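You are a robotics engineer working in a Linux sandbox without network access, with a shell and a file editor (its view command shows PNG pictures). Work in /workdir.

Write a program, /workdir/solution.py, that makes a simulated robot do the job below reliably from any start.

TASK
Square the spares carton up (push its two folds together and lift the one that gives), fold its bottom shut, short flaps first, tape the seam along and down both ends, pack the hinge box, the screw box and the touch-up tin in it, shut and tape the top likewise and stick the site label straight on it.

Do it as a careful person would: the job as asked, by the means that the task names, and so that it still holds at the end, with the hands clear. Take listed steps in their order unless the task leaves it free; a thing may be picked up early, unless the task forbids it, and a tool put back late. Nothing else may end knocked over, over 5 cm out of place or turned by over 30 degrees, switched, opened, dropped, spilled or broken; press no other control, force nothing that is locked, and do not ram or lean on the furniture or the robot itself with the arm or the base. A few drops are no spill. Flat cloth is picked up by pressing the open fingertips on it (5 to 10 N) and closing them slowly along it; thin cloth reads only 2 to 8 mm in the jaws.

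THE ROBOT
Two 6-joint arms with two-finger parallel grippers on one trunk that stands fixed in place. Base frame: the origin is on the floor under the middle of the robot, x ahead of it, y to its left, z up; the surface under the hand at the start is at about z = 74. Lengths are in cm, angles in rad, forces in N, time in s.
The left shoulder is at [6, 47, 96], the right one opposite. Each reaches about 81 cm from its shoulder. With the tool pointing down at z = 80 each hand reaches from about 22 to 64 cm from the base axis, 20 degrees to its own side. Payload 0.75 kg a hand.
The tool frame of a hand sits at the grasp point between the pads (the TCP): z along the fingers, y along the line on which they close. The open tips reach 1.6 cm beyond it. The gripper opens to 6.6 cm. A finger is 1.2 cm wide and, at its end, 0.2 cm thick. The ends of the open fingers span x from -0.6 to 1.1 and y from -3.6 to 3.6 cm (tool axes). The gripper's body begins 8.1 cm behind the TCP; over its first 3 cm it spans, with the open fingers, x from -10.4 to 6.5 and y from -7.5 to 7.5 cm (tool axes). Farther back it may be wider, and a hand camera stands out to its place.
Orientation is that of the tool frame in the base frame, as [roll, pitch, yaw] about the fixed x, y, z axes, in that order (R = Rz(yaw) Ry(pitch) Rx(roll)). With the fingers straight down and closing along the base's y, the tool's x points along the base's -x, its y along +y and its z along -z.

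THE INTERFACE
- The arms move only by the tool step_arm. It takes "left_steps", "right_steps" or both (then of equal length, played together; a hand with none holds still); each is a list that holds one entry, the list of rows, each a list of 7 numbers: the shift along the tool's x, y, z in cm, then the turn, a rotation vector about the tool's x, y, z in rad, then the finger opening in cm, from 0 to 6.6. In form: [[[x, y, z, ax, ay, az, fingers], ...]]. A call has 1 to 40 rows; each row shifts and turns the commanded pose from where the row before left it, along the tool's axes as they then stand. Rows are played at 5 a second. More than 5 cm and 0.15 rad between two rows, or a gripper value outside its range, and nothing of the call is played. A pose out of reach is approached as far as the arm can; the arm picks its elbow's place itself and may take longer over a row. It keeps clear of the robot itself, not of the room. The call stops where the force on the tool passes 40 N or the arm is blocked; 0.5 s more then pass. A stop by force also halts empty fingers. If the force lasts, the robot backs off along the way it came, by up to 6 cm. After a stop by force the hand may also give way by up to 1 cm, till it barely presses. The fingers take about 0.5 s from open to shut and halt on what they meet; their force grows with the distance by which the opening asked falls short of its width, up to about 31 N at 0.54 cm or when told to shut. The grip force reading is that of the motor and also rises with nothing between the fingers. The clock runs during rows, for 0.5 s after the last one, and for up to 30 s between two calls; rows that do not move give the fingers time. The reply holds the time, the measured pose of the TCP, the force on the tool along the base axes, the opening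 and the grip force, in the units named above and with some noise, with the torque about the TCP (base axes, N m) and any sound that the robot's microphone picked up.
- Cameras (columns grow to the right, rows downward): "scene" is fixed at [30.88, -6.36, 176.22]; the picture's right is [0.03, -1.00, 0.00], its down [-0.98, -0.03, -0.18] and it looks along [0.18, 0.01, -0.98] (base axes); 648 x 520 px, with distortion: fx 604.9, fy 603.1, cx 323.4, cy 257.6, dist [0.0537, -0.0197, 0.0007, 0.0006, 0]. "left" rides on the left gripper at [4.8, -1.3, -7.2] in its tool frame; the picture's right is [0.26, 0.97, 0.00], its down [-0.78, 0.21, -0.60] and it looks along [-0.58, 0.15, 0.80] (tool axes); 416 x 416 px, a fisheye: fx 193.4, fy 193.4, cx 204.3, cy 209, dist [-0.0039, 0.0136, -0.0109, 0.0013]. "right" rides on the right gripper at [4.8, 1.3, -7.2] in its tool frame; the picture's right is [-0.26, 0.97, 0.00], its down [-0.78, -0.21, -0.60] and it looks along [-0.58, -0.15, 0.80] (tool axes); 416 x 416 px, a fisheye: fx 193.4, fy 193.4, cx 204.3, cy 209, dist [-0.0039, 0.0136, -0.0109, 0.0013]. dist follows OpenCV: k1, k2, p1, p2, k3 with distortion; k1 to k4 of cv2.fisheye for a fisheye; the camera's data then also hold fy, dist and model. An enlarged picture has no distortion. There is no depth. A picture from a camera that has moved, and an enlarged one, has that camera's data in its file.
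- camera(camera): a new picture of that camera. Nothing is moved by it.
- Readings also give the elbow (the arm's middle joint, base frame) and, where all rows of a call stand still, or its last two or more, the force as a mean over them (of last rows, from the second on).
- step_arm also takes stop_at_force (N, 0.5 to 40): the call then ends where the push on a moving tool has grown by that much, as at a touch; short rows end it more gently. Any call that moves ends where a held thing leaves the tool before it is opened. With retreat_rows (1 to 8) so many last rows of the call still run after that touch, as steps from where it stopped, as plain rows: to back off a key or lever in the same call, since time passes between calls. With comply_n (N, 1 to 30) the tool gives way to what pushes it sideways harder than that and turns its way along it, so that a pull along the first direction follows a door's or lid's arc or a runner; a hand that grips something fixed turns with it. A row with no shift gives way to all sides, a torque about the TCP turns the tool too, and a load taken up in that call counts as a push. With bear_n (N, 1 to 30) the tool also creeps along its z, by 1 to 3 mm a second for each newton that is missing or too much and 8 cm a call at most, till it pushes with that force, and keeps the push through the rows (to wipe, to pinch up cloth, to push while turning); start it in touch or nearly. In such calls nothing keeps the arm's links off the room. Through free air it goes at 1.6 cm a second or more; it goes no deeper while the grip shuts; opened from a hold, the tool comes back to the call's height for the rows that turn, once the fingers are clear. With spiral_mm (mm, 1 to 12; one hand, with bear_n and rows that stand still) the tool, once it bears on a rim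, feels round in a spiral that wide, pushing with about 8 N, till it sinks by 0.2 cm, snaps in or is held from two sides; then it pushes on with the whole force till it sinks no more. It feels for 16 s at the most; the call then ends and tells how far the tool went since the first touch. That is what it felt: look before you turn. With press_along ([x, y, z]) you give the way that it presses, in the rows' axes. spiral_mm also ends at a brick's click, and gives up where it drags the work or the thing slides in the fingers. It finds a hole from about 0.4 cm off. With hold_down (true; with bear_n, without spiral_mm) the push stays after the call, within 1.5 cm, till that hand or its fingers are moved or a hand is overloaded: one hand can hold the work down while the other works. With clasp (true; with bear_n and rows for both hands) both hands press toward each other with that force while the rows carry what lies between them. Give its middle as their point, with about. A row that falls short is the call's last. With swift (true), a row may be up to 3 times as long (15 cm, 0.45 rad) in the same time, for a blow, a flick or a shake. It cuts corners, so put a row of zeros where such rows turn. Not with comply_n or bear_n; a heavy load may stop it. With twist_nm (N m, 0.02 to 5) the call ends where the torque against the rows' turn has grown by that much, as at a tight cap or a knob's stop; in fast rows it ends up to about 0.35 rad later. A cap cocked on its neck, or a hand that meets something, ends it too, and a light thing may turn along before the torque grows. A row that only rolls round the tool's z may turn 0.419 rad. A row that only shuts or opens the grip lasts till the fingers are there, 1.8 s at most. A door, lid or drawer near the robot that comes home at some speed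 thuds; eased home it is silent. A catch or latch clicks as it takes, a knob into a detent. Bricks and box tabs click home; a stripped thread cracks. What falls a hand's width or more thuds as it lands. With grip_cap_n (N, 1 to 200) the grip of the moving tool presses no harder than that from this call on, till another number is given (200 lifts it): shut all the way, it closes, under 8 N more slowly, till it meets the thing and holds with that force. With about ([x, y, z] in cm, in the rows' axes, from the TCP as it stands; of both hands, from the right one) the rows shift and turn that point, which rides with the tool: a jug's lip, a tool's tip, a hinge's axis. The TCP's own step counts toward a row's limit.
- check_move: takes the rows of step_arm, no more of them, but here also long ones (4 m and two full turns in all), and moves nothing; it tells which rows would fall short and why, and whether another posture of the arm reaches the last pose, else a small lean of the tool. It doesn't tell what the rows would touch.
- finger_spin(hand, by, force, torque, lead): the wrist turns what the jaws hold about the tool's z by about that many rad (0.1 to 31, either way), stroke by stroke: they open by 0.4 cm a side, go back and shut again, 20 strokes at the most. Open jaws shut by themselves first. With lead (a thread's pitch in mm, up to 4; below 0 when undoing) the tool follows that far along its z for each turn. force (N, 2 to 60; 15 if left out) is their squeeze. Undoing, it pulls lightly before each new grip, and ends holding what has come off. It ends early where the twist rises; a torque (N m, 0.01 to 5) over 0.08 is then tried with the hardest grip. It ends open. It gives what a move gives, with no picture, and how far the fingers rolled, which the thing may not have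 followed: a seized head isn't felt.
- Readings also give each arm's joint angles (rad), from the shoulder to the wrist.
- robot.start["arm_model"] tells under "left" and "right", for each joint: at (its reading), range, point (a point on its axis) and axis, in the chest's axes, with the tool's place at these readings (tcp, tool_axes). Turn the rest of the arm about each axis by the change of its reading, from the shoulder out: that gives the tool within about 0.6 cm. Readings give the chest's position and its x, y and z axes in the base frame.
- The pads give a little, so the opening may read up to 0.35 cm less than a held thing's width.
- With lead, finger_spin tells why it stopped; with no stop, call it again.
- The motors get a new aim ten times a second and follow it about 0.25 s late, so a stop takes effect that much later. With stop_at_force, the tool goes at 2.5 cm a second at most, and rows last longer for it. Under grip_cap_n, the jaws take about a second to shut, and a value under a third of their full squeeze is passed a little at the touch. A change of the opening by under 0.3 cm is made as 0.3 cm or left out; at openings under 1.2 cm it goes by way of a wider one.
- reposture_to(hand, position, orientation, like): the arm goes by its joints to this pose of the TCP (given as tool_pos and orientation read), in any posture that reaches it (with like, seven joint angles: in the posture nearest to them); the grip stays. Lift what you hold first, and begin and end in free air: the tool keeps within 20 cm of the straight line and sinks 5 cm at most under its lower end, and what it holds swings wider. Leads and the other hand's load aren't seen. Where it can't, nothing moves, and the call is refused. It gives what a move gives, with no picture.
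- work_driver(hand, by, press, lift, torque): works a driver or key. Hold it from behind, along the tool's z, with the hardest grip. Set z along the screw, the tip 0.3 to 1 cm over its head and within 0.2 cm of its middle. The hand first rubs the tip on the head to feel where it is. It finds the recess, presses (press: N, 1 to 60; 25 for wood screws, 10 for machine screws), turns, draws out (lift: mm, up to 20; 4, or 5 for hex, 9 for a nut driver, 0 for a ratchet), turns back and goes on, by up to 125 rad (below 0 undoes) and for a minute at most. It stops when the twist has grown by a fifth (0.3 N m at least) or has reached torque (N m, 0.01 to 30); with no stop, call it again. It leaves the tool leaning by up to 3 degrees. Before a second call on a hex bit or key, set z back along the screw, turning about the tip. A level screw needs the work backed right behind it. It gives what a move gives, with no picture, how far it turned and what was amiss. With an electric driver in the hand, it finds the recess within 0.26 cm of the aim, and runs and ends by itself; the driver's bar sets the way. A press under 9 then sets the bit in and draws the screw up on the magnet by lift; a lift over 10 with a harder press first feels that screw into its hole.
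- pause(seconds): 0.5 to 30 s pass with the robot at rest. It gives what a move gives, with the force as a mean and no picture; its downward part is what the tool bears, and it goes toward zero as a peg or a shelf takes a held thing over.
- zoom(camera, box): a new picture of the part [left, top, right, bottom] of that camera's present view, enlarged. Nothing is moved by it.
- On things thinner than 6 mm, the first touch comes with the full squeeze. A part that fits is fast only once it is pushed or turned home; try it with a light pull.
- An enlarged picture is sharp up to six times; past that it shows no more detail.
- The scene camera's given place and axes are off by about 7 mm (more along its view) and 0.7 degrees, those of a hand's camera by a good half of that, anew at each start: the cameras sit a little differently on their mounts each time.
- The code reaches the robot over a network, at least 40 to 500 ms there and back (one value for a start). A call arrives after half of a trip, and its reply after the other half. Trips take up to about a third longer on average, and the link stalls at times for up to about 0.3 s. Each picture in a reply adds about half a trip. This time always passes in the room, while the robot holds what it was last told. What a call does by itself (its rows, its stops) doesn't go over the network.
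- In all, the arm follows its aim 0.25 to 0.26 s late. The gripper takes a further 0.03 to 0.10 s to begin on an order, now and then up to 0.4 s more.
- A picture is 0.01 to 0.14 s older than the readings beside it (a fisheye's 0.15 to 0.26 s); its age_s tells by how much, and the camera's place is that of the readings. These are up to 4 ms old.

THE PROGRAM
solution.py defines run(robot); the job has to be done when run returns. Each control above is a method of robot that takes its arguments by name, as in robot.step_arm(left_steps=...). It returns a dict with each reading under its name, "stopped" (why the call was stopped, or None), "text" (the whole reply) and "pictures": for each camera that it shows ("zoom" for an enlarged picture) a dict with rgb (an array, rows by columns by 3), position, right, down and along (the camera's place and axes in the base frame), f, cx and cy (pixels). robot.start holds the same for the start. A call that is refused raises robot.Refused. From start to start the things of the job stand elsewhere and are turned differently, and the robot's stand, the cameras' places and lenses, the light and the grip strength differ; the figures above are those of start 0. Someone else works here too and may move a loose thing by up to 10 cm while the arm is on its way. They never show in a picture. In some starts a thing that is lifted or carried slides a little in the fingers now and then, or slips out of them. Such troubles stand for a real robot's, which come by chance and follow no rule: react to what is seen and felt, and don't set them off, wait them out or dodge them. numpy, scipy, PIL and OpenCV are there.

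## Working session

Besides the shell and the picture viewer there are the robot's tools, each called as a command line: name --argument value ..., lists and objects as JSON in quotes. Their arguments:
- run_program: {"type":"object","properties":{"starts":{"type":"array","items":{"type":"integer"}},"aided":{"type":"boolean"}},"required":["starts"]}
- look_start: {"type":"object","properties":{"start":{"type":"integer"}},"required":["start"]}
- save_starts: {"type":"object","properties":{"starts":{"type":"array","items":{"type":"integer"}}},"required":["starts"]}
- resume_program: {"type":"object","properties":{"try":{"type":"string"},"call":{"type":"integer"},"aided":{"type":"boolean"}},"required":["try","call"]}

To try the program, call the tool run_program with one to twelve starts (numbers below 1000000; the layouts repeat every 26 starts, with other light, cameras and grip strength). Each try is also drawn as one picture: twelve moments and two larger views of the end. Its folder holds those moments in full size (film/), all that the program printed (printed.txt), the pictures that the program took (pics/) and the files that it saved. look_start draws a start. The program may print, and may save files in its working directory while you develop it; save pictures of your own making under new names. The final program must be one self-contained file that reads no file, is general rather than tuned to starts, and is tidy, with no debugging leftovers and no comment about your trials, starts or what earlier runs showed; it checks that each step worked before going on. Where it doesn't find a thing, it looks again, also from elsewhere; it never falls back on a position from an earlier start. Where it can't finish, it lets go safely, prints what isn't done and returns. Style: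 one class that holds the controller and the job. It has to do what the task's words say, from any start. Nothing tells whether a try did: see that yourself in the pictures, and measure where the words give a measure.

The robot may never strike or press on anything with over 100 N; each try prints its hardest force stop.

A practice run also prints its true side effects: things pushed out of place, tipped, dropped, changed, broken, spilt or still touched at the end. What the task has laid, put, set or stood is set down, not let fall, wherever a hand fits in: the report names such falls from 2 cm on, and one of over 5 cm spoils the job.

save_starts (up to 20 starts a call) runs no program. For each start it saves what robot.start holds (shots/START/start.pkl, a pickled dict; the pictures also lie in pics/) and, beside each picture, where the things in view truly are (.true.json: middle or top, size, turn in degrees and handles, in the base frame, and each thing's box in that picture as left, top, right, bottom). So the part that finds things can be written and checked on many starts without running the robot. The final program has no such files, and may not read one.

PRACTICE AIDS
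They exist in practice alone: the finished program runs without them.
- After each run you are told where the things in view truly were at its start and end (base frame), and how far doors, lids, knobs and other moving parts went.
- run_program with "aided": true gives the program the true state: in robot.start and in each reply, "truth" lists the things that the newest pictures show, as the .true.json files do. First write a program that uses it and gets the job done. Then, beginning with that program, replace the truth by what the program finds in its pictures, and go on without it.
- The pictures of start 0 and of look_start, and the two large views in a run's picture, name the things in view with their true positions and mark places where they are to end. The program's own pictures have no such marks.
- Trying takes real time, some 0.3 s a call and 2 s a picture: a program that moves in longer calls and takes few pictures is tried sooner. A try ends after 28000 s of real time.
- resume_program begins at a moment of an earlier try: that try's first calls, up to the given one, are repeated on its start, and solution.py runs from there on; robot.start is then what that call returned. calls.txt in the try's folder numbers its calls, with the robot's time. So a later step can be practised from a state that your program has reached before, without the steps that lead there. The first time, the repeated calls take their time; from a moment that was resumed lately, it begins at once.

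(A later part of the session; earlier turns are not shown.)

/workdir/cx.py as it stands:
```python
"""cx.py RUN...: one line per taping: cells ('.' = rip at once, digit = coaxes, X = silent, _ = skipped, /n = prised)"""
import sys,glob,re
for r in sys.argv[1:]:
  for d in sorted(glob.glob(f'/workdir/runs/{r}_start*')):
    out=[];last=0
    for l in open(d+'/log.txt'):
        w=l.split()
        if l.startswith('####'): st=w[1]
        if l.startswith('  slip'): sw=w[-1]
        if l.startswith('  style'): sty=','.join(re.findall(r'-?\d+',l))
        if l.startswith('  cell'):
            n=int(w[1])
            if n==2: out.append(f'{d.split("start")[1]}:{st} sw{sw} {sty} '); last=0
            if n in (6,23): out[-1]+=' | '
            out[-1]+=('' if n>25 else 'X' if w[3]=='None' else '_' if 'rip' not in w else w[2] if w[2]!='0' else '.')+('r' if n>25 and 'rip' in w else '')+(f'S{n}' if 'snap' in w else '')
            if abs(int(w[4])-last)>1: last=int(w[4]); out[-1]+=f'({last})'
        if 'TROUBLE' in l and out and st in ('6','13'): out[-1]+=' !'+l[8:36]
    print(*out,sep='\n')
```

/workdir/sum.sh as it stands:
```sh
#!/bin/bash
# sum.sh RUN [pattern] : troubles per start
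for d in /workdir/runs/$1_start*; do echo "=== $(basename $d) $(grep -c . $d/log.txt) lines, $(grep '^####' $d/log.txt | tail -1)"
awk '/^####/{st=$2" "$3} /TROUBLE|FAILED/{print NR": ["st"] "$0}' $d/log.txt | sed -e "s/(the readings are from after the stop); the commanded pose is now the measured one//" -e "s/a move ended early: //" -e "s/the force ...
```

View /tmp/a.png

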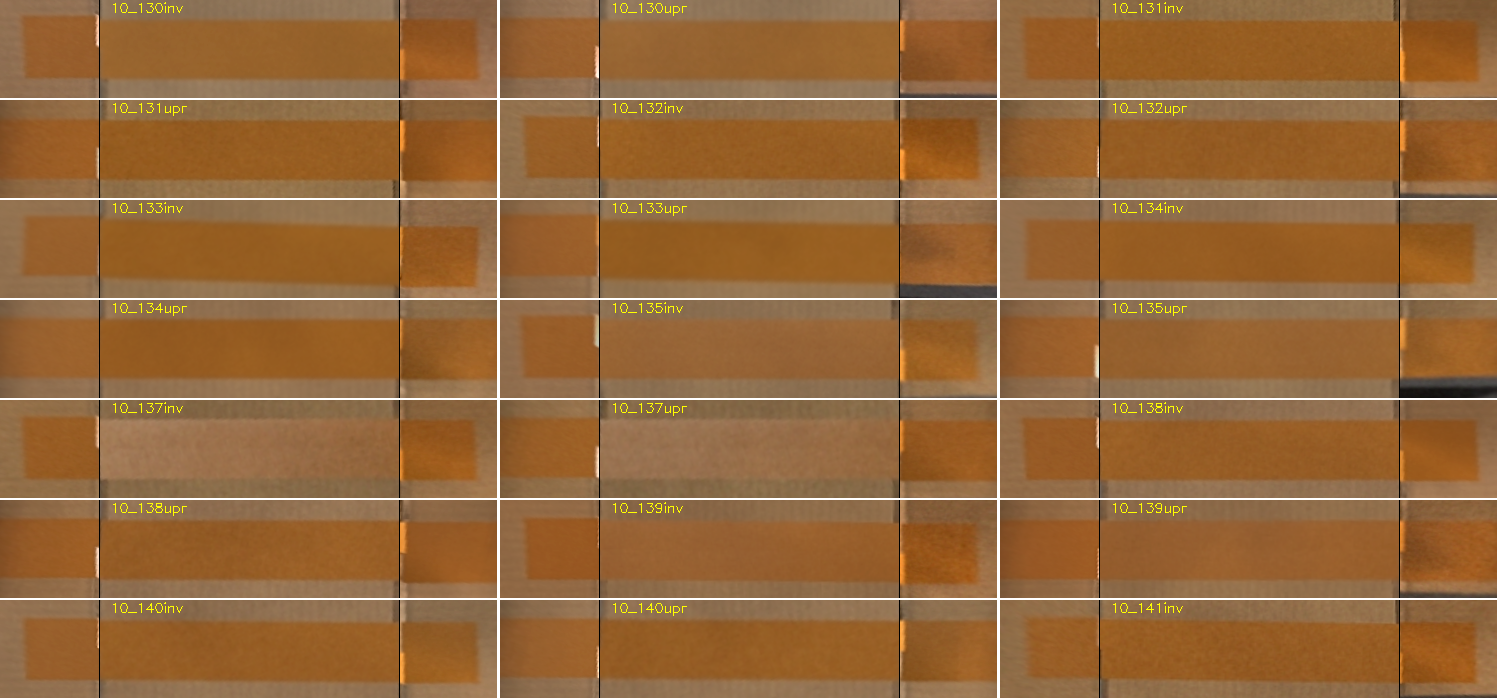

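run_program --starts '[142,143,144,145,146,147,148,149,150,151,152,153]' --aided true

```text
start 142: the program ran to its end; ended at 1240 s after 541 calls; force stops 0; side effects: none; picture: runs/115_start142/film.png
truly, at the start (base frame, cm): hinge box middle [45.2, 0.5, 75.8], turned -90.0 degrees; spares carton inside top [50.4, -19.5, 82.8], turned -91.0 degrees; screw box middle [47.3, 12.0, 75.9], turned -82.0 degrees; touch-up tin middle [57.3, 18.2, 76.0], turned -37.0 degrees; site label middle [63.1, 5.3, 81.5], turned -111.0 degrees; spares carton left bottom flap middle [45.9, -15.9, 74.9], turned to 0.0 degrees (shut 90.0, open 0.0); coin cup middle [56.5, 91.5, 75.9], turned -94.0 degrees; spares carton front bottom flap middle [45.5, -19.4, 74.2], turned to 0.0 degrees (shut 90.0, open 0.0); spares carton left wall middle [54.9, -16.0, 74.9], turned to 2.0 degrees (shut 90.0, open 0.0); spares carton back bottom flap middle [45.2, -36.4, 75.2], turned to 0.0 degrees (shut 90.0, open 0.0)
truly, at the end (base frame, cm): spares carton middle [37.4, -18.7, 79.2], turned 148.0 degrees; site label middle [44.3, -8.1, 84.5], turned -122.0 degrees; spares carton front top flap middle [39.7, -15.0, 84.3], turned to 90.1 degrees (shut 90.0, open 0.0); spares carton left top flap middle [48.4, -15.5, 83.9], turned to 90.0 degrees (shut 90.0, open 0.0); spares carton right top flap middle [35.3, -6.8, 83.9], turned to 90.0 degrees (shut 90.0, open 0.0); spares carton left wall middle [52.1, -17.7, 79.2], turned to 88.0 degrees (shut 90.0, open 0.0); spares carton back top flap middle [43.9, -7.3, 84.3], turned to 90.3 degrees (shut 90.0, open 0.0)
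truly, parts that move: spares carton left bottom flap turns from 90 (shut) to 0 (open) degrees: 0 at the start, -15.5 to 134 on the way, 89.7 at the end; spares carton front bottom flap turns from 90 (shut) to 0 (open) degrees: 0 at the start, -1.5 to 90.3 on the way, 90 at the end; spares carton left wall turns from 90 (shut) to 0 (open) degrees: 2 at the start, 2 to 135 on the way, 88 at the end; spares carton back bottom flap turns from 90 (shut) to 0 (open) degrees: 0 at the start, -1.5 to 90.3 on the way, 90 at the end; spares carton back wall turns from 90 (shut) to 0 (open) degrees: 178 at the start, 45 to 178 on the way, 92 at the end; spares carton left top flap turns from 90 (shut) to 0 (open) degrees: 0 at the start, 0 to 129.9 on the way, 90 at the end; spares carton front top flap turns from 90 (shut) to 0 (open) degrees: 0 at the start, -3 to 90.3 on the way, 90.1 at the end; spares carton back top flap turns from 90 (shut) to 0 (open) degrees: 0 at the start, -1.3 to 90.3 on the way, 90.3 at the end
The carton is packed, taped and labelled.

start 143: the program ran to its end; ended at 1210 s after 536 calls; force stops 0; side effects: none; picture: runs/115_start143/film.png
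truly, at the start (base frame, cm): spares carton middle [46.0, -10.0, 74.2], turned -76.0 degrees; hinge box middle [55.9, 34.4, 75.8], turned -68.0 degrees; spares carton inside top [41.7, -11.1, 82.8], turned -76.0 degrees; screw box middle [46.9, 15.1, 75.9], turned -63.0 degrees; touch-up tin middle [45.4, 31.4, 76.0], turned -94.0 degrees; site label middle [60.9, 14.0, 81.5], turned -84.0 degrees; spares carton left bottom flap middle [36.5, -8.8, 74.9], turned to 0.0 degrees (shut 90.0, open 0.0); label feeder middle [63.5, 14.2, 77.7], turned -84.0 degrees; spares carton left wall middle [45.2, -6.6, 74.9], turned to 2.0 degrees (shut 90.0, open 0.0); spares carton front bottom flap middle [37.0, -12.3, 74.2], turned to 0.0 degrees (shut 90.0, open 0.0); spares carton left top flap middle [53.9, -4.3, 74.9], turned to 0.0 degrees (shut 90.0, open 0.0); spares carton front top flap middle [55.1, -7.7, 74.2], turned to 0.0 degrees (shut 90.0, open 0.0); spares carton back bottom flap middle [41.2, -28.8, 75.2], turned to 0.0 degrees (shut 90.0, open 0.0); spares carton back wall middle [50.3, -26.4, 75.2], turned to 178.0 degrees (shut 90.0, open 0.0)
truly, at the end (base frame, cm): spares carton middle [37.7, -18.6, 79.2], turned 146.0 degrees; site label middle [45.0, -8.1, 84.5], turned -125.0 degrees; spares carton front top flap middle [40.1, -15.0, 84.3], turned to 90.1 degrees (shut 90.0, open 0.0); spares carton left top flap middle [48.7, -15.7, 83.9], turned to 90.0 degrees (shut 90.0, open 0.0); spares carton right top flap middle [35.8, -6.7, 83.9], turned to 90.0 degrees (shut 90.0, open 0.0); spares carton left wall middle [52.4, -18.0, 79.2], turned to 87.8 degrees (shut 90.0, open 0.0)
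truly, parts that move: spares carton left bottom flap turns from 90 (shut) to 0 (open) degrees: 0 at the start, -16.6 to 137.4 on the way, 89.7 at the end; spares carton left wall turns from 90 (shut) to 0 (open) degrees: 2 at the start, 2 to 135 on the way, 87.8 at the end; spares carton front bottom flap turns from 90 (shut) to 0 (open) degrees: 0 at the start, -0.5 to 90.3 on the way, 90 at the end; spares carton left top flap turns from 90 (shut) to 0 (open) degrees: 0 at the start, 0 to 129.9 on the way, 90 at the end; spares carton front top flap turns from 90 (shut) to 0 (open) degrees: 0 at the start, -2.6 to 90.3 on the way, 90.1 at the end; spares carton back bottom flap turns from 90 (shut) to 0 (open) degrees: 0 at the start, -1.4 to 90.3 on the way, 90 at the end; spares carton back wall turns from 90 (shut) to 0 (open) degrees: 178 at the start, 45 to 178 on the way, 92.2 at the end; spares carton back top flap turns from 90 (shut) to 0 (open) degrees: 0 at the start, -4.6 to 90.3 on the way, 90.3 at the end
The carton is packed, taped and labelled.

start 144: the program ran to its end; ended at 1201 s after 563 calls; force stops 0; side effects: none; picture: runs/115_start144/film.png
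truly, at the start (base frame, cm): spares carton middle [43.5, -6.9, 74.2], turned -91.0 degrees; hinge box middle [43.5, 23.5, 75.8], turned -46.0 degrees; spares carton inside top [39.0, -6.8, 82.8], turned -91.0 degrees; screw box middle [45.1, 11.7, 75.9], turned -92.0 degrees; touch-up tin middle [30.0, 23.1, 76.0], turned 79.0 degrees; site label middle [55.5, 13.0, 81.5], turned -90.0 degrees; spares carton left bottom flap middle [34.6, -3.2, 74.9], turned to 0.0 degrees (shut 90.0, open 0.0); spares carton front bottom flap middle [34.1, -6.7, 74.2], turned to 0.0 degrees (shut 90.0, open 0.0); label feeder middle [58.1, 13.0, 77.7], turned -90.0 degrees; spares carton left wall middle [43.6, -3.4, 74.9], turned to 2.0 degrees (shut 90.0, open 0.0); spares carton back bottom flap middle [33.7, -23.7, 75.2], turned to 0.0 degrees (shut 90.0, open 0.0); spares carton back wall middle [43.1, -23.9, 75.2], turned to 178.0 degrees (shut 90.0, open 0.0); spares carton left top flap middle [52.6, -3.6, 74.9], turned to 0.0 degrees (shut 90.0, open 0.0); spares carton front top flap middle [52.9, -7.1, 74.2], turned to 0.0 degrees (shut 90.0, open 0.0); spares carton back top flap middle [52.5, -24.1, 75.2], turned to 0.0 degrees (shut 90.0, open 0.0)
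truly, at the end (base frame, cm): spares carton middle [36.5, -18.9, 79.2], turned 146.0 degrees; site label middle [43.9, -8.5, 84.5], turned -125.0 degrees; spares carton front top flap middle [39.0, -15.4, 84.3], turned to 90.1 degrees (shut 90.0, open 0.0); red tape gun middle [47.2, -53.0, 76.9], turned 5.0 degrees; spares carton left top flap middle [47.6, -16.1, 83.9], turned to 90.0 degrees (shut 90.0, open 0.0); spares carton left wall middle [51.3, -18.4, 79.2], turned to 87.9 degrees (shut 90.0, open 0.0); spares carton right top flap middle [34.8, -7.0, 83.9], turned to 90.0 degrees (shut 90.0, open 0.0); spares carton back top flap middle [43.4, -7.8, 84.3], turned to 90.3 degrees (shut 90.0, open 0.0)
truly, parts that move: spares carton left bottom flap turns from 90 (shut) to 0 (open) degrees: 0 at the start, -16.8 to 137.6 on the way, 89.7 at the end; spares carton front bottom flap turns from 90 (shut) to 0 (open) degrees: 0 at the start, -2.8 to 90.3 on the way, 90 at the end; spares carton left wall turns from 90 (shut) to 0 (open) degrees: 2 at the start, 2 to 135 on the way, 87.9 at the end; spares carton back bottom flap turns from 90 (shut) to 0 (open) degrees: 0 at the start, -0.4 to 90.3 on the way, 90 at the end; spares carton back wall turns from 90 (shut) to 0 (open) degrees: 178 at the start, 45 to 178 on the way, 92.1 at the end; spares carton left top flap turns from 90 (shut) to 0 (open) degrees: 0 at the start, 0 to 129.7 on the way, 90 at the end; spares carton front top flap turns from 90 (shut) to 0 (open) degrees: 0 at the start, -2 to 90.3 on the way, 90.1 at the end; spares carton back top flap turns from 90 (shut) to 0 (open) degrees: 0 at the start, -1.4 to 90.3 on the way, 90.3 at the end
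The carton is packed, taped and labelled.

start 145: the program ran to its end; ended at 1155 s after 529 calls; force stops 0; side effects: none; picture: runs/115_start145/film.png
truly, at the start (base frame, cm): spares carton middle [47.0, -7.5, 74.2], turned -85.0 degrees; hinge box middle [44.3, 14.7, 75.8], turned 9.0 degrees; spares carton inside top [42.6, -7.9, 82.8], turned -85.0 degrees; screw box middle [46.6, 26.7, 75.9], turned 173.0 degrees; touch-up tin middle [30.2, 13.4, 76.0], turned 10.0 degrees; site label middle [61.9, 16.9, 81.5], turned -109.0 degrees; spares carton front bottom flap middle [37.7, -8.3, 74.2], turned to 0.0 degrees (shut 90.0, open 0.0); spares carton left bottom flap middle [37.8, -4.8, 74.9], turned to 0.0 degrees (shut 90.0, open 0.0); spares carton back bottom flap middle [39.1, -25.2, 75.2], turned to 0.0 degrees (shut 90.0, open 0.0); spares carton left wall middle [46.7, -4.0, 74.9], turned to 2.0 degrees (shut 90.0, open 0.0); spares carton back wall middle [48.5, -24.4, 75.2], turned to 178.0 degrees (shut 90.0, open 0.0); label feeder middle [64.4, 16.1, 77.7], turned -109.0 degrees; spares carton left top flap middle [55.7, -3.2, 74.9], turned to 0.0 degrees (shut 90.0, open 0.0); spares carton front top flap middle [56.4, -6.7, 74.2], turned to 0.0 degrees (shut 90.0, open 0.0); spares carton back top flap middle [57.8, -23.6, 75.2], turned to 0.0 degrees (shut 90.0, open 0.0); red tape gun middle [46.2, -47.6, 76.9], turned 31.0 degrees
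truly, at the end (base frame, cm): spares carton middle [34.8, -20.8, 79.2], turned 142.0 degrees; site label middle [43.1, -10.7, 84.5], turned -128.0 degrees; spares carton front top flap middle [37.4, -17.4, 84.3], turned to 90.1 degrees (shut 90.0, open 0.0); red tape gun middle [46.3, -47.0, 76.9], turned 30.0 degrees; spares carton left top flap middle [46.0, -18.7, 83.9], turned to 90.0 degrees (shut 90.0, open 0.0); spares carton left wall middle [49.5, -21.3, 79.2], turned to 88.0 degrees (shut 90.0, open 0.0); spares carton right top flap middle [33.8, -8.8, 83.9], turned to 90.0 degrees (shut 90.0, open 0.0); spares carton back top flap middle [42.4, -10.2, 84.3], turned to 90.3 degrees (shut 90.0, open 0.0)
truly, parts that move: spares carton front bottom flap turns from 90 (shut) to 0 (open) degrees: 0 at the start, -3.3 to 90.3 on the way, 90 at the end; spares carton left bottom flap turns from 90 (shut) to 0 (open) degrees: 0 at the start, -16.9 to 137.5 on the way, 89.7 at the end; spares carton back bottom flap turns from 90 (shut) to 0 (open) degrees: 0 at the start, 0 to 90.3 on the way, 90 at the end; spares carton left wall turns from 90 (shut) to 0 (open) degrees: 2 at the start, 2 to 135 on the way, 88 at the end; spares carton back wall turns from 90 (shut) to 0 (open) degrees: 178 at the start, 45 to 178 on the way, 92 at the end; spares carton left top flap turns from 90 (shut) to 0 (open) degrees: 0 at the start, 0 to 129.8 on the way, 90 at the end; spares carton front top flap turns from 90 (shut) to 0 (open) degrees: 0 at the start, -2.3 to 90.3 on the way, 90.1 at the end; spares carton back top flap turns from 90 (shut) to 0 (open) degrees: 0 at the start, -1.2 to 90.3 on the way, 90.3 at the end
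The carton is packed, taped and labelled.

start 146: the program ran to its end; ended at 1409 s after 625 calls; force stops 0; side effects: none; picture: runs/115_start146/film.png
truly, at the start (base frame, cm): spares carton middle [33.0, -15.0, 74.2], turned -53.0 degrees; hinge box middle [41.6, 27.8, 75.8], turned 26.0 degrees; spares carton inside top [29.5, -17.7, 82.8], turned -53.0 degrees; screw box middle [29.2, 3.8, 75.9], turned 88.0 degrees; touch-up tin middle [32.7, 12.1, 76.0], turned -63.0 degrees; site label middle [56.3, 9.8, 81.5], turned -58.0 degrees; spares carton left wall middle [30.9, -12.2, 74.9], turned to 2.0 degrees (shut 90.0, open 0.0); spares carton back wall middle [43.3, -28.6, 75.2], turned to 178.0 degrees (shut 90.0, open 0.0); spares carton front bottom flap middle [25.6, -20.7, 74.2], turned to 0.0 degrees (shut 90.0, open 0.0); spares carton left bottom flap middle [23.8, -17.6, 74.9], turned to 0.0 degrees (shut 90.0, open 0.0); spares carton back bottom flap middle [35.8, -34.2, 75.2], turned to 0.0 degrees (shut 90.0, open 0.0); spares carton front top flap middle [40.5, -9.4, 74.2], turned to 0.0 degrees (shut 90.0, open 0.0); spares carton left top flap middle [38.1, -6.8, 74.9], turned to 0.0 degrees (shut 90.0, open 0.0); spares carton back top flap middle [50.8, -22.9, 75.2], turned to 0.0 degrees (shut 90.0, open 0.0); label feeder middle [58.5, 11.2, 77.7], turned -58.0 degrees
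truly, at the end (base frame, cm): spares carton middle [40.6, -32.2, 79.2], turned 149.0 degrees; site label middle [46.8, -21.4, 84.5], turned -122.0 degrees; spares carton front top flap middle [42.8, -28.5, 84.3], turned to 90.1 degrees (shut 90.0, open 0.0); spares carton right top flap middle [38.0, -20.5, 83.9], turned to 90.0 degrees (shut 90.0, open 0.0); spares carton left top flap middle [51.4, -28.8, 83.9], turned to 90.0 degrees (shut 90.0, open 0.0); spares carton back top flap middle [46.7, -20.7, 84.3], turned to 90.3 degrees (shut 90.0, open 0.0); red tape gun middle [40.4, -55.5, 76.9], turned 16.0 degrees; spares carton right wall middle [34.2, -18.4, 79.2], turned to 87.8 degrees (shut 90.0, open 0.0); spares carton left wall middle [55.2, -30.8, 79.2], turned to 87.8 degrees (shut 90.0, open 0.0); spares carton back wall middle [48.9, -17.0, 79.2], turned to 92.2 degrees (shut 90.0, open 0.0)
truly, parts that move: spares carton left wall turns from 90 (shut) to 0 (open) degrees: 2 at the start, 2 to 135 on the way, 87.8 at the end; spares carton back wall turns from 90 (shut) to 0 (open) degrees: 178 at the start, 45 to 178 on the way, 92.2 at the end; spares carton front bottom flap turns from 90 (shut) to 0 (open) degrees: 0 at the start, -3.6 to 90.3 on the way, 90 at the end; spares carton left bottom flap turns from 90 (shut) to 0 (open) degrees: 0 at the start, -17.1 to 137.2 on the way, 89.7 at the end; spares carton back bottom flap turns from 90 (shut) to 0 (open) degrees: 0 at the start, -0.5 to 90.3 on the way, 90 at the end; spares carton front top flap turns from 90 (shut) to 0 (open) degrees: 0 at the start, -2.5 to 90.3 on the way, 90.1 at the end; spares carton left top flap turns from 90 (shut) to 0 (open) degrees: 0 at the start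, -0.1 to 129.7 on the way, 90 at the end; spares carton back top flap turns from 90 (shut) to 0 (open) degrees: 0 at the start, -1 to 90.3 on the way, 90.3 at the end
The carton is packed, taped and labelled.

start 147: the program ran to its end; ended at 1112 s after 493 calls; force stops 0; side effects: none; picture: runs/115_start147/film.png
truly, at the start (base frame, cm): hinge box middle [43.3, 11.3, 75.8], turned 74.0 degrees; spares carton inside top [40.0, -12.2, 82.8], turned -94.0 degrees; screw box middle [32.2, 7.8, 75.9], turned -57.0 degrees; touch-up tin middle [45.8, 25.7, 76.0], turned -175.0 degrees; site label middle [60.0, 12.0, 81.5], turned -99.0 degrees; spares carton front bottom flap middle [35.1, -11.9, 74.2], turned to 0.0 degrees (shut 90.0, open 0.0); spares carton left bottom flap middle [35.7, -8.4, 74.9], turned to 0.0 degrees (shut 90.0, open 0.0); spares carton back bottom flap middle [34.0, -28.8, 75.2], turned to 0.0 degrees (shut 90.0, open 0.0); spares carton left wall middle [44.6, -8.9, 74.9], turned to 2.0 degrees (shut 90.0, open 0.0); spares carton back wall middle [43.4, -29.4, 75.2], turned to 178.0 degrees (shut 90.0, open 0.0); spares carton left top flap middle [53.6, -9.5, 74.9], turned to 0.0 degrees (shut 90.0, open 0.0); spares carton front top flap middle [53.8, -13.0, 74.2], turned to 0.0 degrees (shut 90.0, open 0.0); spares carton back top flap middle [52.8, -30.0, 75.2], turned to 0.0 degrees (shut 90.0, open 0.0); label feeder middle [62.5, 11.6, 77.7], turned -99.0 degrees
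truly, at the end (base frame, cm): spares carton middle [36.8, -18.8, 79.2], turned 146.0 degrees; site label middle [43.3, -8.2, 84.5], turned -124.0 degrees; red tape gun middle [42.5, -58.0, 76.9], turned 6.0 degrees
truly, parts that move: spares carton front bottom flap turns from 90 (shut) to 0 (open) degrees: 0 at the start, -1.6 to 90.3 on the way, 90 at the end; spares carton left bottom flap turns from 90 (shut) to 0 (open) degrees: 0 at the start, -16.5 to 135.9 on the way, 89.7 at the end; spares carton back bottom flap turns from 90 (shut) to 0 (open) degrees: 0 at the start, -0.6 to 90.3 on the way, 90 at the end; spares carton left wall turns from 90 (shut) to 0 (open) degrees: 2 at the start, 2 to 135 on the way, 87.8 at the end; spares carton back wall turns from 90 (shut) to 0 (open) degrees: 178 at the start, 45 to 178 on the way, 92.2 at the end; spares carton left top flap turns from 90 (shut) to 0 (open) degrees: 0 at the start, 0 to 129.8 on the way, 90 at the end; spares carton front top flap turns from 90 (shut) to 0 (open) degrees: 0 at the start, -3.9 to 90.3 on the way, 90.2 at the end; spares carton back top flap turns from 90 (shut) to 0 (open) degrees: 0 at the start, -1.1 to 90.3 on the way, 90.3 at the end
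The carton is packed, taped and labelled.

start 148: the program ran to its end; ended at 1171 s after 536 calls; force stops 0; side effects: none; picture: runs/115_start148/film.png
truly, at the start (base frame, cm): spares carton middle [41.3, -12.3, 74.2], turned -54.0 degrees; hinge box middle [45.1, 16.9, 75.8], turned -96.0 degrees; spares carton inside top [37.7, -14.9, 82.8], turned -54.0 degrees; screw box middle [34.3, 11.7, 75.9], turned -124.0 degrees; touch-up tin middle [33.2, 21.3, 76.0], turned -146.0 degrees; site label middle [58.2, 20.3, 81.5], turned -95.0 degrees; spares carton left bottom flap middle [31.9, -14.8, 74.9], turned to 0.0 degrees (shut 90.0, open 0.0); spares carton left wall middle [39.2, -9.4, 74.9], turned to 2.0 degrees (shut 90.0, open 0.0); spares carton front bottom flap middle [33.7, -17.8, 74.2], turned to 0.0 degrees (shut 90.0, open 0.0); spares carton left top flap middle [46.4, -4.1, 74.9], turned to 0.0 degrees (shut 90.0, open 0.0); label feeder middle [60.8, 20.0, 77.7], turned -95.0 degrees; spares carton front top flap middle [48.8, -6.7, 74.2], turned to 0.0 degrees (shut 90.0, open 0.0); spares carton back bottom flap middle [43.8, -31.5, 75.2], turned to 0.0 degrees (shut 90.0, open 0.0); spares carton back wall middle [51.3, -26.0, 75.2], turned to 178.0 degrees (shut 90.0, open 0.0); spares carton back top flap middle [58.9, -20.4, 75.2], turned to 0.0 degrees (shut 90.0, open 0.0)
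truly, at the end (base frame, cm): spares carton middle [37.1, -18.5, 79.2], turned 148.0 degrees; site label middle [44.2, -7.9, 84.5], turned -121.0 degrees; spares carton front top flap middle [39.4, -14.9, 84.3], turned to 90.1 degrees (shut 90.0, open 0.0); red tape gun middle [45.8, -53.2, 76.9], turned 0.0 degrees; spares carton left top flap middle [48.3, -15.4, 83.9], turned to 90.0 degrees (shut 90.0, open 0.0); spares carton right top flap middle [35.1, -6.9, 83.9], turned to 90.0 degrees (shut 90.0, open 0.0); spares carton left wall middle [52.0, -17.6, 79.2], turned to 89.5 degrees (shut 90.0, open 0.0); spares carton back top flap middle [44.0, -7.4, 84.3], turned to 90.3 degrees (shut 90.0, open 0.0)
truly, parts that move: spares carton left bottom flap turns from 90 (shut) to 0 (open) degrees: 0 at the start, -18.7 to 137.8 on the way, 89.7 at the end; spares carton left wall turns from 90 (shut) to 0 (open) degrees: 2 at the start, 2 to 135 on the way, 89.5 at the end; spares carton front bottom flap turns from 90 (shut) to 0 (open) degrees: 0 at the start, -2.3 to 90.3 on the way, 90 at the end; spares carton left top flap turns from 90 (shut) to 0 (open) degrees: 0 at the start, 0 to 129.8 on the way, 90 at the end; spares carton front top flap turns from 90 (shut) to 0 (open) degrees: 0 at the start, -1.5 to 90.3 on the way, 90.1 at the end; spares carton back bottom flap turns from 90 (shut) to 0 (open) degrees: 0 at the start, -0.7 to 90.3 on the way, 90 at the end; spares carton back wall turns from 90 (shut) to 0 (open) degrees: 178 at the start, 45 to 178 on the way, 90.5 at the end; spares carton back top flap turns from 90 (shut) to 0 (open) degrees: 0 at the start, -1.3 to 90.3 on the way, 90.3 at the end
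The carton is packed, taped and labelled.

start 149: the program ran to its end; ended at 1262 s after 618 calls; force stops 0; side effects: none; picture: runs/115_start149/film.png
truly, at the start (base frame, cm): spares carton middle [37.4, -18.5, 74.2], turned -106.0 degrees; hinge box middle [38.9, 14.6, 75.8], turned -115.0 degrees; spares carton inside top [33.1, -17.3, 82.8], turned -106.0 degrees; screw box middle [39.3, 0.8, 75.9], turned -79.0 degrees; touch-up tin middle [28.7, 2.1, 76.0], turned 103.0 degrees; site label middle [51.7, 8.0, 81.5], turned -82.0 degrees; spares carton back top flap middle [41.8, -37.4, 75.2], turned to 0.0 degrees (shut 90.0, open 0.0); spares carton back wall middle [32.8, -34.8, 75.2], turned to 178.0 degrees (shut 90.0, open 0.0); spares carton front top flap middle [46.4, -21.0, 74.2], turned to 0.0 degrees (shut 90.0, open 0.0); spares carton left top flap middle [47.0, -17.5, 74.9], turned to 0.0 degrees (shut 90.0, open 0.0); spares carton left wall middle [38.3, -15.1, 74.9], turned to 2.0 degrees (shut 90.0, open 0.0); spares carton back bottom flap middle [23.7, -32.3, 75.2], turned to 0.0 degrees (shut 90.0, open 0.0); label feeder middle [54.3, 8.4, 77.7], turned -82.0 degrees; red tape gun middle [43.1, -56.8, 76.9], turned 0.0 degrees; spares carton front bottom flap middle [28.3, -15.9, 74.2], turned to 0.0 degrees (shut 90.0, open 0.0); spares carton left bottom flap middle [29.6, -12.6, 74.9], turned to 0.0 degrees (shut 90.0, open 0.0)
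truly, at the end (base frame, cm): spares carton middle [36.7, -24.6, 79.2], turned 144.0 degrees; site label middle [44.1, -14.1, 84.5], turned -127.0 degrees; spares carton front top flap middle [39.3, -21.1, 84.3], turned to 90.1 degrees (shut 90.0, open 0.0); spares carton left top flap middle [47.9, -22.1, 83.9], turned to 90.0 degrees (shut 90.0, open 0.0); red tape gun middle [43.4, -56.4, 76.9], turned 0.0 degrees; spares carton right top flap middle [35.3, -12.6, 83.9], turned to 90.0 degrees (shut 90.0, open 0.0); spares carton back top flap middle [43.9, -13.7, 84.3], turned to 90.3 degrees (shut 90.0, open 0.0); spares carton left wall middle [51.5, -24.6, 79.2], turned to 87.9 degrees (shut 90.0, open 0.0)
truly, parts that move: spares carton back top flap turns from 90 (shut) to 0 (open) degrees: 0 at the start, -1.3 to 90.3 on the way, 90.3 at the end; spares carton back wall turns from 90 (shut) to 0 (open) degrees: 178 at the start, 45 to 178 on the way, 92.1 at the end; spares carton front top flap turns from 90 (shut) to 0 (open) degrees: 0 at the start, -2.2 to 90.3 on the way, 90.1 at the end; spares carton left top flap turns from 90 (shut) to 0 (open) degrees: 0 at the start, 0 to 129.7 on the way, 90 at the end; spares carton left wall turns from 90 (shut) to 0 (open) degrees: 2 at the start, 2 to 135 on the way, 87.9 at the end; spares carton back bottom flap turns from 90 (shut) to 0 (open) degrees: 0 at the start, -1.4 to 90.3 on the way, 90 at the end; spares carton front bottom flap turns from 90 (shut) to 0 (open) degrees: 0 at the start, -2.6 to 90.3 on the way, 90 at the end; spares carton left bottom flap turns from 90 (shut) to 0 (open) degrees: 0 at the start, -18.4 to 137.8 on the way, 89.7 at the end
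The carton is packed, taped and labelled.

start 150: the program ran to its end; ended at 1145 s after 537 calls; force stops 0; side effects: none; picture: runs/115_start150/film.png
truly, at the start (base frame, cm): hinge box middle [48.0, 17.5, 75.8], turned -87.0 degrees; spares carton inside top [45.5, -6.5, 82.8], turned -90.0 degrees; screw box middle [34.1, 11.5, 75.9], turned 170.0 degrees; touch-up tin middle [48.4, 30.3, 76.0], turned -25.0 degrees; site label middle [60.5, 18.0, 81.5], turned -90.0 degrees; spares carton left bottom flap middle [41.0, -3.0, 74.9], turned to 0.0 degrees (shut 90.0, open 0.0); spares carton front bottom flap middle [40.6, -6.5, 74.2], turned to 0.0 degrees (shut 90.0, open 0.0); spares carton back bottom flap middle [40.6, -23.5, 75.2], turned to 0.0 degrees (shut 90.0, open 0.0); spares carton left wall middle [50.0, -3.0, 74.9], turned to 2.0 degrees (shut 90.0, open 0.0); spares carton back wall middle [50.0, -23.5, 75.2], turned to 178.0 degrees (shut 90.0, open 0.0); spares carton left top flap middle [59.0, -3.0, 74.9], turned to 0.0 degrees (shut 90.0, open 0.0); spares carton front top flap middle [59.4, -6.5, 74.2], turned to 0.0 degrees (shut 90.0, open 0.0); spares carton back top flap middle [59.4, -23.5, 75.2], turned to 0.0 degrees (shut 90.0, open 0.0); label feeder middle [63.1, 18.0, 77.7], turned -90.0 degrees
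truly, at the end (base frame, cm): spares carton middle [38.9, -16.9, 79.2], turned 145.0 degrees; site label middle [45.9, -6.5, 84.5], turned -126.0 degrees; spares carton front top flap middle [41.4, -13.3, 84.3], turned to 90.2 degrees (shut 90.0, open 0.0); red tape gun middle [52.0, -48.0, 76.9], turned 6.0 degrees; spares carton left top flap middle [50.1, -14.3, 83.9], turned to 90.0 degrees (shut 90.0, open 0.0)
truly, parts that move: spares carton left bottom flap turns from 90 (shut) to 0 (open) degrees: 0 at the start, -15.6 to 138 on the way, 89.7 at the end; spares carton front bottom flap turns from 90 (shut) to 0 (open) degrees: 0 at the start, -3.5 to 90.3 on the way, 90 at the end; spares carton back bottom flap turns from 90 (shut) to 0 (open) degrees: 0 at the start, -0.5 to 90.3 on the way, 90 at the end; spares carton left wall turns from 90 (shut) to 0 (open) degrees: 2 at the start, 2 to 135 on the way, 88.1 at the end; spares carton back wall turns from 90 (shut) to 0 (open) degrees: 178 at the start, 45 to 178 on the way, 91.9 at the end; spares carton left top flap turns from 90 (shut) to 0 (open) degrees: 0 at the start, 0 to 129.8 on the way, 90 at the end; spares carton front top flap turns from 90 (shut) to 0 (open) degrees: 0 at the start, -1.8 to 90.3 on the way, 90.2 at the end; spares carton back top flap turns from 90 (shut) to 0 (open) degrees: 0 at the start, -2.6 to 90.3 on the way, 90.3 at the end
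The carton is packed, taped and labelled.

start 151: the program ran to its end; ended at 1278 s after 582 calls; force stops 0; side effects: none; picture: runs/115_start151/film.png
truly, at the start (base frame, cm): hinge box middle [43.1, 3.4, 75.8], turned 21.0 degrees; spares carton inside top [40.5, -16.5, 82.8], turned -90.0 degrees; screw box middle [30.5, -0.3, 75.9], turned -119.0 degrees; touch-up tin middle [29.7, 16.7, 76.0], turned 47.0 degrees; site label middle [55.5, 8.0, 81.5], turned -90.0 degrees; spares carton back bottom flap middle [35.6, -33.5, 75.2], turned to 0.0 degrees (shut 90.0, open 0.0); spares carton back wall middle [45.0, -33.5, 75.2], turned to 178.0 degrees (shut 90.0, open 0.0); spares carton front bottom flap middle [35.6, -16.5, 74.2], turned to 0.0 degrees (shut 90.0, open 0.0); spares carton back top flap middle [54.4, -33.5, 75.2], turned to 0.0 degrees (shut 90.0, open 0.0); spares carton left bottom flap middle [36.0, -13.0, 74.9], turned to 0.0 degrees (shut 90.0, open 0.0); spares carton left wall middle [45.0, -13.0, 74.9], turned to 2.0 degrees (shut 90.0, open 0.0); spares carton front top flap middle [54.4, -16.5, 74.2], turned to 0.0 degrees (shut 90.0, open 0.0); spares carton left top flap middle [54.0, -13.0, 74.9], turned to 0.0 degrees (shut 90.0, open 0.0); label feeder middle [58.1, 8.0, 77.7], turned -90.0 degrees; red tape gun middle [45.9, -58.3, 76.9], turned 5.0 degrees; carton leaflet middle [79.9, -25.0, 87.3], turned -90.0 degrees
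truly, at the end (base frame, cm): spares carton middle [36.2, -23.7, 79.2], turned 146.0 degrees; site label middle [43.5, -13.1, 84.5], turned -124.0 degrees; spares carton front top flap middle [38.7, -20.1, 84.3], turned to 90.1 degrees (shut 90.0, open 0.0); spares carton left top flap middle [47.3, -20.9, 83.9], turned to 90.0 degrees (shut 90.0, open 0.0); spares carton right top flap middle [34.5, -11.8, 83.9], turned to 90.0 degrees (shut 90.0, open 0.0); spares carton back top flap middle [43.1, -12.6, 84.3], turned to 90.3 degrees (shut 90.0, open 0.0); spares carton left wall middle [51.0, -23.3, 79.2], turned to 87.9 degrees (shut 90.0, open 0.0); red tape gun middle [47.9, -58.4, 76.9], turned 7.0 degrees
truly, parts that move: spares carton back bottom flap turns from 90 (shut) to 0 (open) degrees: 0 at the start, -1.5 to 90.3 on the way, 90 at the end; spares carton back wall turns from 90 (shut) to 0 (open) degrees: 178 at the start, 45 to 178 on the way, 92.1 at the end; spares carton front bottom flap turns from 90 (shut) to 0 (open) degrees: 0 at the start, -1.6 to 90.3 on the way, 90 at the end; spares carton back top flap turns from 90 (shut) to 0 (open) degrees: 0 at the start, -0.6 to 90.3 on the way, 90.3 at the end; spares carton left bottom flap turns from 90 (shut) to 0 (open) degrees: 0 at the start, -20 to 138.4 on the way, 89.7 at the end; spares carton left wall turns from 90 (shut) to 0 (open) degrees: 2 at the start, 2 to 135 on the way, 87.9 at the end; spares carton front top flap turns from 90 (shut) to 0 (open) degrees: 0 at the start, -2.8 to 90.3 on the way, 90.1 at the end; spares carton left top flap turns from 90 (shut) to 0 (open) degrees: 0 at the start, 0 to 129.8 on the way, 90 at the end
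The carton is packed, taped and labelled.

start 152: the program ran to its end; ended at 1183 s after 572 calls; force stops 0; side effects: none; picture: runs/115_start152/film.png
truly, at the start (base frame, cm): spares carton middle [40.8, -4.0, 74.2], turned -86.0 degrees; hinge box middle [43.0, 20.3, 75.8], turned 78.0 degrees; spares carton inside top [36.3, -4.3, 82.8], turned -86.0 degrees; screw box middle [31.1, 21.6, 75.9], turned -116.0 degrees; touch-up tin middle [36.1, 37.7, 76.0], turned 120.0 degrees; site label middle [53.7, 27.2, 81.5], turned -103.0 degrees; spares carton left bottom flap middle [31.6, -1.1, 74.9], turned to 0.0 degrees (shut 90.0, open 0.0); spares carton front bottom flap middle [31.4, -4.7, 74.2], turned to 0.0 degrees (shut 90.0, open 0.0); spares carton left wall middle [40.6, -0.5, 74.9], turned to 2.0 degrees (shut 90.0, open 0.0); spares carton left top flap middle [49.5, 0.1, 74.9], turned to 0.0 degrees (shut 90.0, open 0.0); spares carton back bottom flap middle [32.6, -21.6, 75.2], turned to 0.0 degrees (shut 90.0, open 0.0); spares carton back wall middle [41.9, -21.0, 75.2], turned to 178.0 degrees (shut 90.0, open 0.0); spares carton front top flap middle [50.2, -3.4, 74.2], turned to 0.0 degrees (shut 90.0, open 0.0); label feeder middle [56.3, 26.7, 77.7], turned -103.0 degrees; spares carton back top flap middle [51.3, -20.4, 75.2], turned to 0.0 degrees (shut 90.0, open 0.0)
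truly, at the end (base frame, cm): spares carton middle [36.8, -18.8, 79.2], turned 145.0 degrees; site label middle [44.2, -8.0, 84.5], turned -124.0 degrees; red tape gun middle [45.2, -42.7, 76.9], turned 19.0 degrees; spares carton front top flap middle [39.2, -15.3, 84.3], turned to 90.2 degrees (shut 90.0, open 0.0); spares carton left top flap middle [47.8, -16.2, 83.9], turned to 90.0 degrees (shut 90.0, open 0.0); spares carton left wall middle [51.5, -18.5, 79.2], turned to 87.9 degrees (shut 90.0, open 0.0); spares carton right top flap middle [35.1, -6.9, 83.9], turned to 90.0 degrees (shut 90.0, open 0.0); label feeder middle [56.2, 26.7, 77.7], turned -103.0 degrees; spares carton back top flap middle [43.7, -7.8, 84.3], turned to 90.3 degrees (shut 90.0, open 0.0)
truly, parts that move: spares carton left bottom flap turns from 90 (shut) to 0 (open) degrees: 0 at the start, -17.5 to 137.6 on the way, 89.7 at the end; spares carton front bottom flap turns from 90 (shut) to 0 (open) degrees: 0 at the start, -2.6 to 90.3 on the way, 90 at the end; spares carton left wall turns from 90 (shut) to 0 (open) degrees: 2 at the start, 2 to 135 on the way, 87.9 at the end; spares carton left top flap turns from 90 (shut) to 0 (open) degrees: 0 at the start, -0.2 to 129.7 on the way, 90 at the end; spares carton back bottom flap turns from 90 (shut) to 0 (open) degrees: 0 at the start, -0.6 to 90.3 on the way, 90 at the end; spares carton back wall turns from 90 (shut) to 0 (open) degrees: 178 at the start, 45 to 178 on the way, 92.1 at the end; spares carton front top flap turns from 90 (shut) to 0 (open) degrees: 0 at the start, -3.3 to 90.3 on the way, 90.2 at the end; spares carton back top flap turns from 90 (shut) to 0 (open) degrees: 0 at the start, -2.3 to 90.3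 on the way, 90.3 at the end
The carton is packed, taped and labelled.

start 153: the program ran to its end; ended at 1588 s after 675 calls; force stops 0; side effects: none; picture: runs/115_start153/film.png
truly, at the start (base frame, cm): hinge box middle [42.7, 7.1, 75.8], turned 93.0 degrees; spares carton inside top [48.6, -24.8, 82.8], turned -126.0 degrees; screw box middle [35.7, -7.7, 75.9], turned -65.0 degrees; touch-up tin middle [32.4, 5.1, 76.0], turned 14.0 degrees; site label middle [55.9, 1.4, 81.5], turned -95.0 degrees; spares carton back bottom flap middle [34.6, -35.6, 75.2], turned to 0.0 degrees (shut 90.0, open 0.0); spares carton right bottom flap middle [32.8, -38.6, 74.5], turned to -0.0 degrees (shut 90.0, open 0.0); spares carton back wall middle [42.2, -41.1, 75.2], turned to 178.0 degrees (shut 90.0, open 0.0); spares carton front bottom flap middle [44.6, -21.9, 74.2], turned to 0.0 degrees (shut 90.0, open 0.0); spares carton right wall middle [40.1, -44.0, 74.5], turned to 2.0 degrees (shut 90.0, open 0.0); spares carton left bottom flap middle [47.0, -19.2, 74.9], turned to 0.0 degrees (shut 90.0, open 0.0); spares carton left wall middle [54.3, -24.5, 74.9], turned to 2.0 degrees (shut 90.0, open 0.0); spares carton back top flap middle [49.8, -46.6, 75.2], turned to 0.0 degrees (shut 90.0, open 0.0); spares carton right top flap middle [47.4, -49.2, 74.5], turned to -0.0 degrees (shut 90.0, open 0.0); label feeder middle [58.5, 1.2, 77.7], turned -95.0 degrees; spares carton front top flap middle [59.8, -32.9, 74.2], turned to 0.0 degrees (shut 90.0, open 0.0)
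truly, at the end (base frame, cm): spares carton middle [36.2, -27.9, 79.2], turned 145.0 degrees; site label middle [43.2, -17.2, 84.5], turned -124.0 degrees; spares carton front top flap middle [38.7, -24.4, 84.3], turned to 90.1 degrees (shut 90.0, open 0.0); spares carton right top flap middle [34.5, -16.0, 83.9], turned to 90.0 degrees (shut 90.0, open 0.0); spares carton left top flap middle [47.3, -25.2, 83.9], turned to 90.0 degrees (shut 90.0, open 0.0); spares carton back top flap middle [43.1, -16.8, 84.3], turned to 90.3 degrees (shut 90.0, open 0.0); spares carton right wall middle [30.9, -13.7, 79.2], turned to 87.8 degrees (shut 90.0, open 0.0); spares carton front bottom flap middle [38.7, -24.4, 74.2], turned to 90.0 degrees (shut 90.0, open 0.0); spares carton left wall middle [50.9, -27.5, 79.2], turned to 87.8 degrees (shut 90.0, open 0.0)
truly, parts that move: spares carton back bottom flap turns from 90 (shut) to 0 (open) degrees: 0 at the start, -0.6 to 90.3 on the way, 90 at the end; spares carton right bottom flap turns from 90 (shut) to 0 (open) degrees: -0 at the start, -20.3 to 137.9 on the way, 89.7 at the end; spares carton back wall turns from 90 (shut) to 0 (open) degrees: 178 at the start, 45 to 178 on the way, 92.2 at the end; spares carton front bottom flap turns from 90 (shut) to 0 (open) degrees: 0 at the start, -4.1 to 90.3 on the way, 90 at the end; spares carton right wall turns from 90 (shut) to 0 (open) degrees: 2 at the start, 2 to 135 on the way, 87.8 at the end; spares carton left bottom flap turns from 90 (shut) to 0 (open) degrees: 0 at the start, -15.9 to 137.5 on the way, 89.7 at the end; spares carton left wall turns from 90 (shut) to 0 (open) degrees: 2 at the start, 2 to 135 on the way, 87.8 at the end; spares carton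 back top flap turns from 90 (shut) to 0 (open) degrees: 0 at the start, -1.3 to 90.3 on the way, 90.3 at the end
The carton is packed, taped and labelled.
```

```bash
cd /workdir; cp -r src src_115; ./sum.sh 115; python3 cx.py 115 | cut -c1-150
```

```text
=== 115_start142 597 lines, #### 16 put_gun_back t=1239 cpu=58 mem=218
=== 115_start143 601 lines, #### 16 put_gun_back t=1210 cpu=53 mem=218
354: [10 pack_screw]   find screw box FAILED share [0. 0.] [43.4 41.2 -0.3] true [50.7 40.5  1. ]
359: [10 pack_screw]   find screw box FAILED share [0.34 0.34] [52.1 40.3 -0.7] true [51.4 40.5  1. ]
=== 115_start144 625 lines, #### 16 put_gun_back t=1200 cpu=51 mem=218
56: [2 make_room]   find screw box FAILED share [0.   0.25] [45.5 11.8 -2. ] true [46.6 20.2  5. ]
191: [6 shut]  the gun has slipped [tape, 2037, tape_script, 2417, tape_script, 2005, check_grip, 2412, check_grip, 1989]
=== 115_start145 590 lines, #### 16 put_gun_back t=1155 cpu=54 mem=218
=== 115_start146 680 lines, #### 16 put_gun_back t=1408 cpu=58 mem=219
288: [7 lay_gun_aside]  stopped in row 35 right hand: the held thing left the tool; the commanded pose is now the measured one [lay_gun_aside, 2055, lay_gun_down, 2000, travel, 1292]
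357: [9 pack_hinge]  stopped in row 7 left hand: the held thing left the tool; the commanded pose is now the measured one [pack, 1964, approach, 1615, travel, 1292]
=== 115_start147 568 lines, #### 16 put_gun_back t=1111 cpu=46 mem=219
=== 115_start148 596 lines, #### 16 put_gun_back t=1171 cpu=50 mem=219
537: [14 lay_gun_aside]  the gun has slipped [lay_gun_aside, 2054, check_grip, 2412, check_grip, 1989]
=== 115_start149 672 lines, #### 16 put_gun_back t=1229 cpu=69 mem=219
397: [10 pack_screw]  stopped in row 5 left hand: the held thing left the tool; the commanded pose is now the measured one [pack, 1963, pick, 1769]
590: [14 lay_gun_aside]  stopped in row 37 right hand: the held thing left the tool; the commanded pose is now the measured one [lay_gun_aside, 2055, lay_gun_down, 2000, travel, 1292]
=== 115_start150 597 lines, #### 16 put_gun_back t=1144 cpu=47 mem=219
=== 115_start151 635 lines, #### 16 put_gun_back t=1277 cpu=55 mem=219
357: [10 pack_screw]   find screw box FAILED share [0.34 0.22] [33.7 27.2 -0.1] true [33.3 27.2  1. ]
=== 115_start152 626 lines, #### 16 put_gun_back t=1182 cpu=51 mem=219
193: [6 shut]  the gun has swung too far in the jaws [tape, 2037, tape_script, 2417, tape_script, 2007]
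383: [10 pack_screw]   find screw box FAILED share [0.34 0.34] [30.2 27.1  0.1] true [29.8 27.1  1. ]
=== 115_start153 705 lines, #### 16 put_gun_back t=1587 cpu=69 mem=219
142:6 sw1.2 0,6,165,4 ... | ...........1 | ...S27
142:13 sw0.9 0,27,160,0 ... | ............ | ..(4).rS26S27
143:6 sw3.0 0,6,165,0 .... | X....111...1 | ...S27
143:13 sw1.8 0,27,160,0 .... | X........... | ...(2)S26
144:6 sw3.0 0,6,165,0 ... | ......1...11. | ..X(9)S27(7)
144:13 sw3.3 0,27,160,0 .2(7). | .(0)1.......... | .(10)__S27(7)
145:6 sw1.7 0,6,165,0 ... | ......3..1.. | ...S27
145:13 sw1.9 0,27,155,0 ... | ............ | ...S26
146:6 sw1.1 0,6,165,0 ... | .......3...1 | ...S27(3)
146:13 sw3.1 0,27,160,4 .2(9). | .(0)12X.34X6... | .(6)__S27
147:6 sw0.2 0,6,165,0 ... | ............ | ...S27
147:13 sw1.2 0,27,165,0 ... | ............ | ..(3).S26
148:6 sw11.4 0,6,165,0 ... | .1.....1.1.. | ..1S27(2)
148:13 sw10.4 0,27,165,4 ... | ............ | .(3)_(5)_S27(2)
149:6 sw1.9 0,6,165,0 ... | ......3....1 | ..1S27
149:13 sw1.6 0,27,155,0 ..1 | ............ | ...(2)S27
150:6 sw4.6 0,6,165,0 ... | .....3..11.1 | ..1S27(3)
150:13 sw3.8 0,27,165,4 .1S3(7). | .(0)........... | .(7)..S25S27
151:6 sw2.1 0,6,165,0 ... | .....1...... | ...S27(3)
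151:13 sw1.8 0,27,165,4 .2(9). | .(0)..1.32X6... | .(6)__S27
152:6 sw5.1 0,6,165,0 ... | ............ | ...S27(4)
152:13 sw6.0 0,27,165,4 .1(10). | 1(0)1.......... | .(12)_(10)_S27(7)
153:6 sw2.2 0,6,165,4 ... | ............ | ...S27
153:13 sw6.8 0,27,165,4 ... | ............ | ...(2)S26
```

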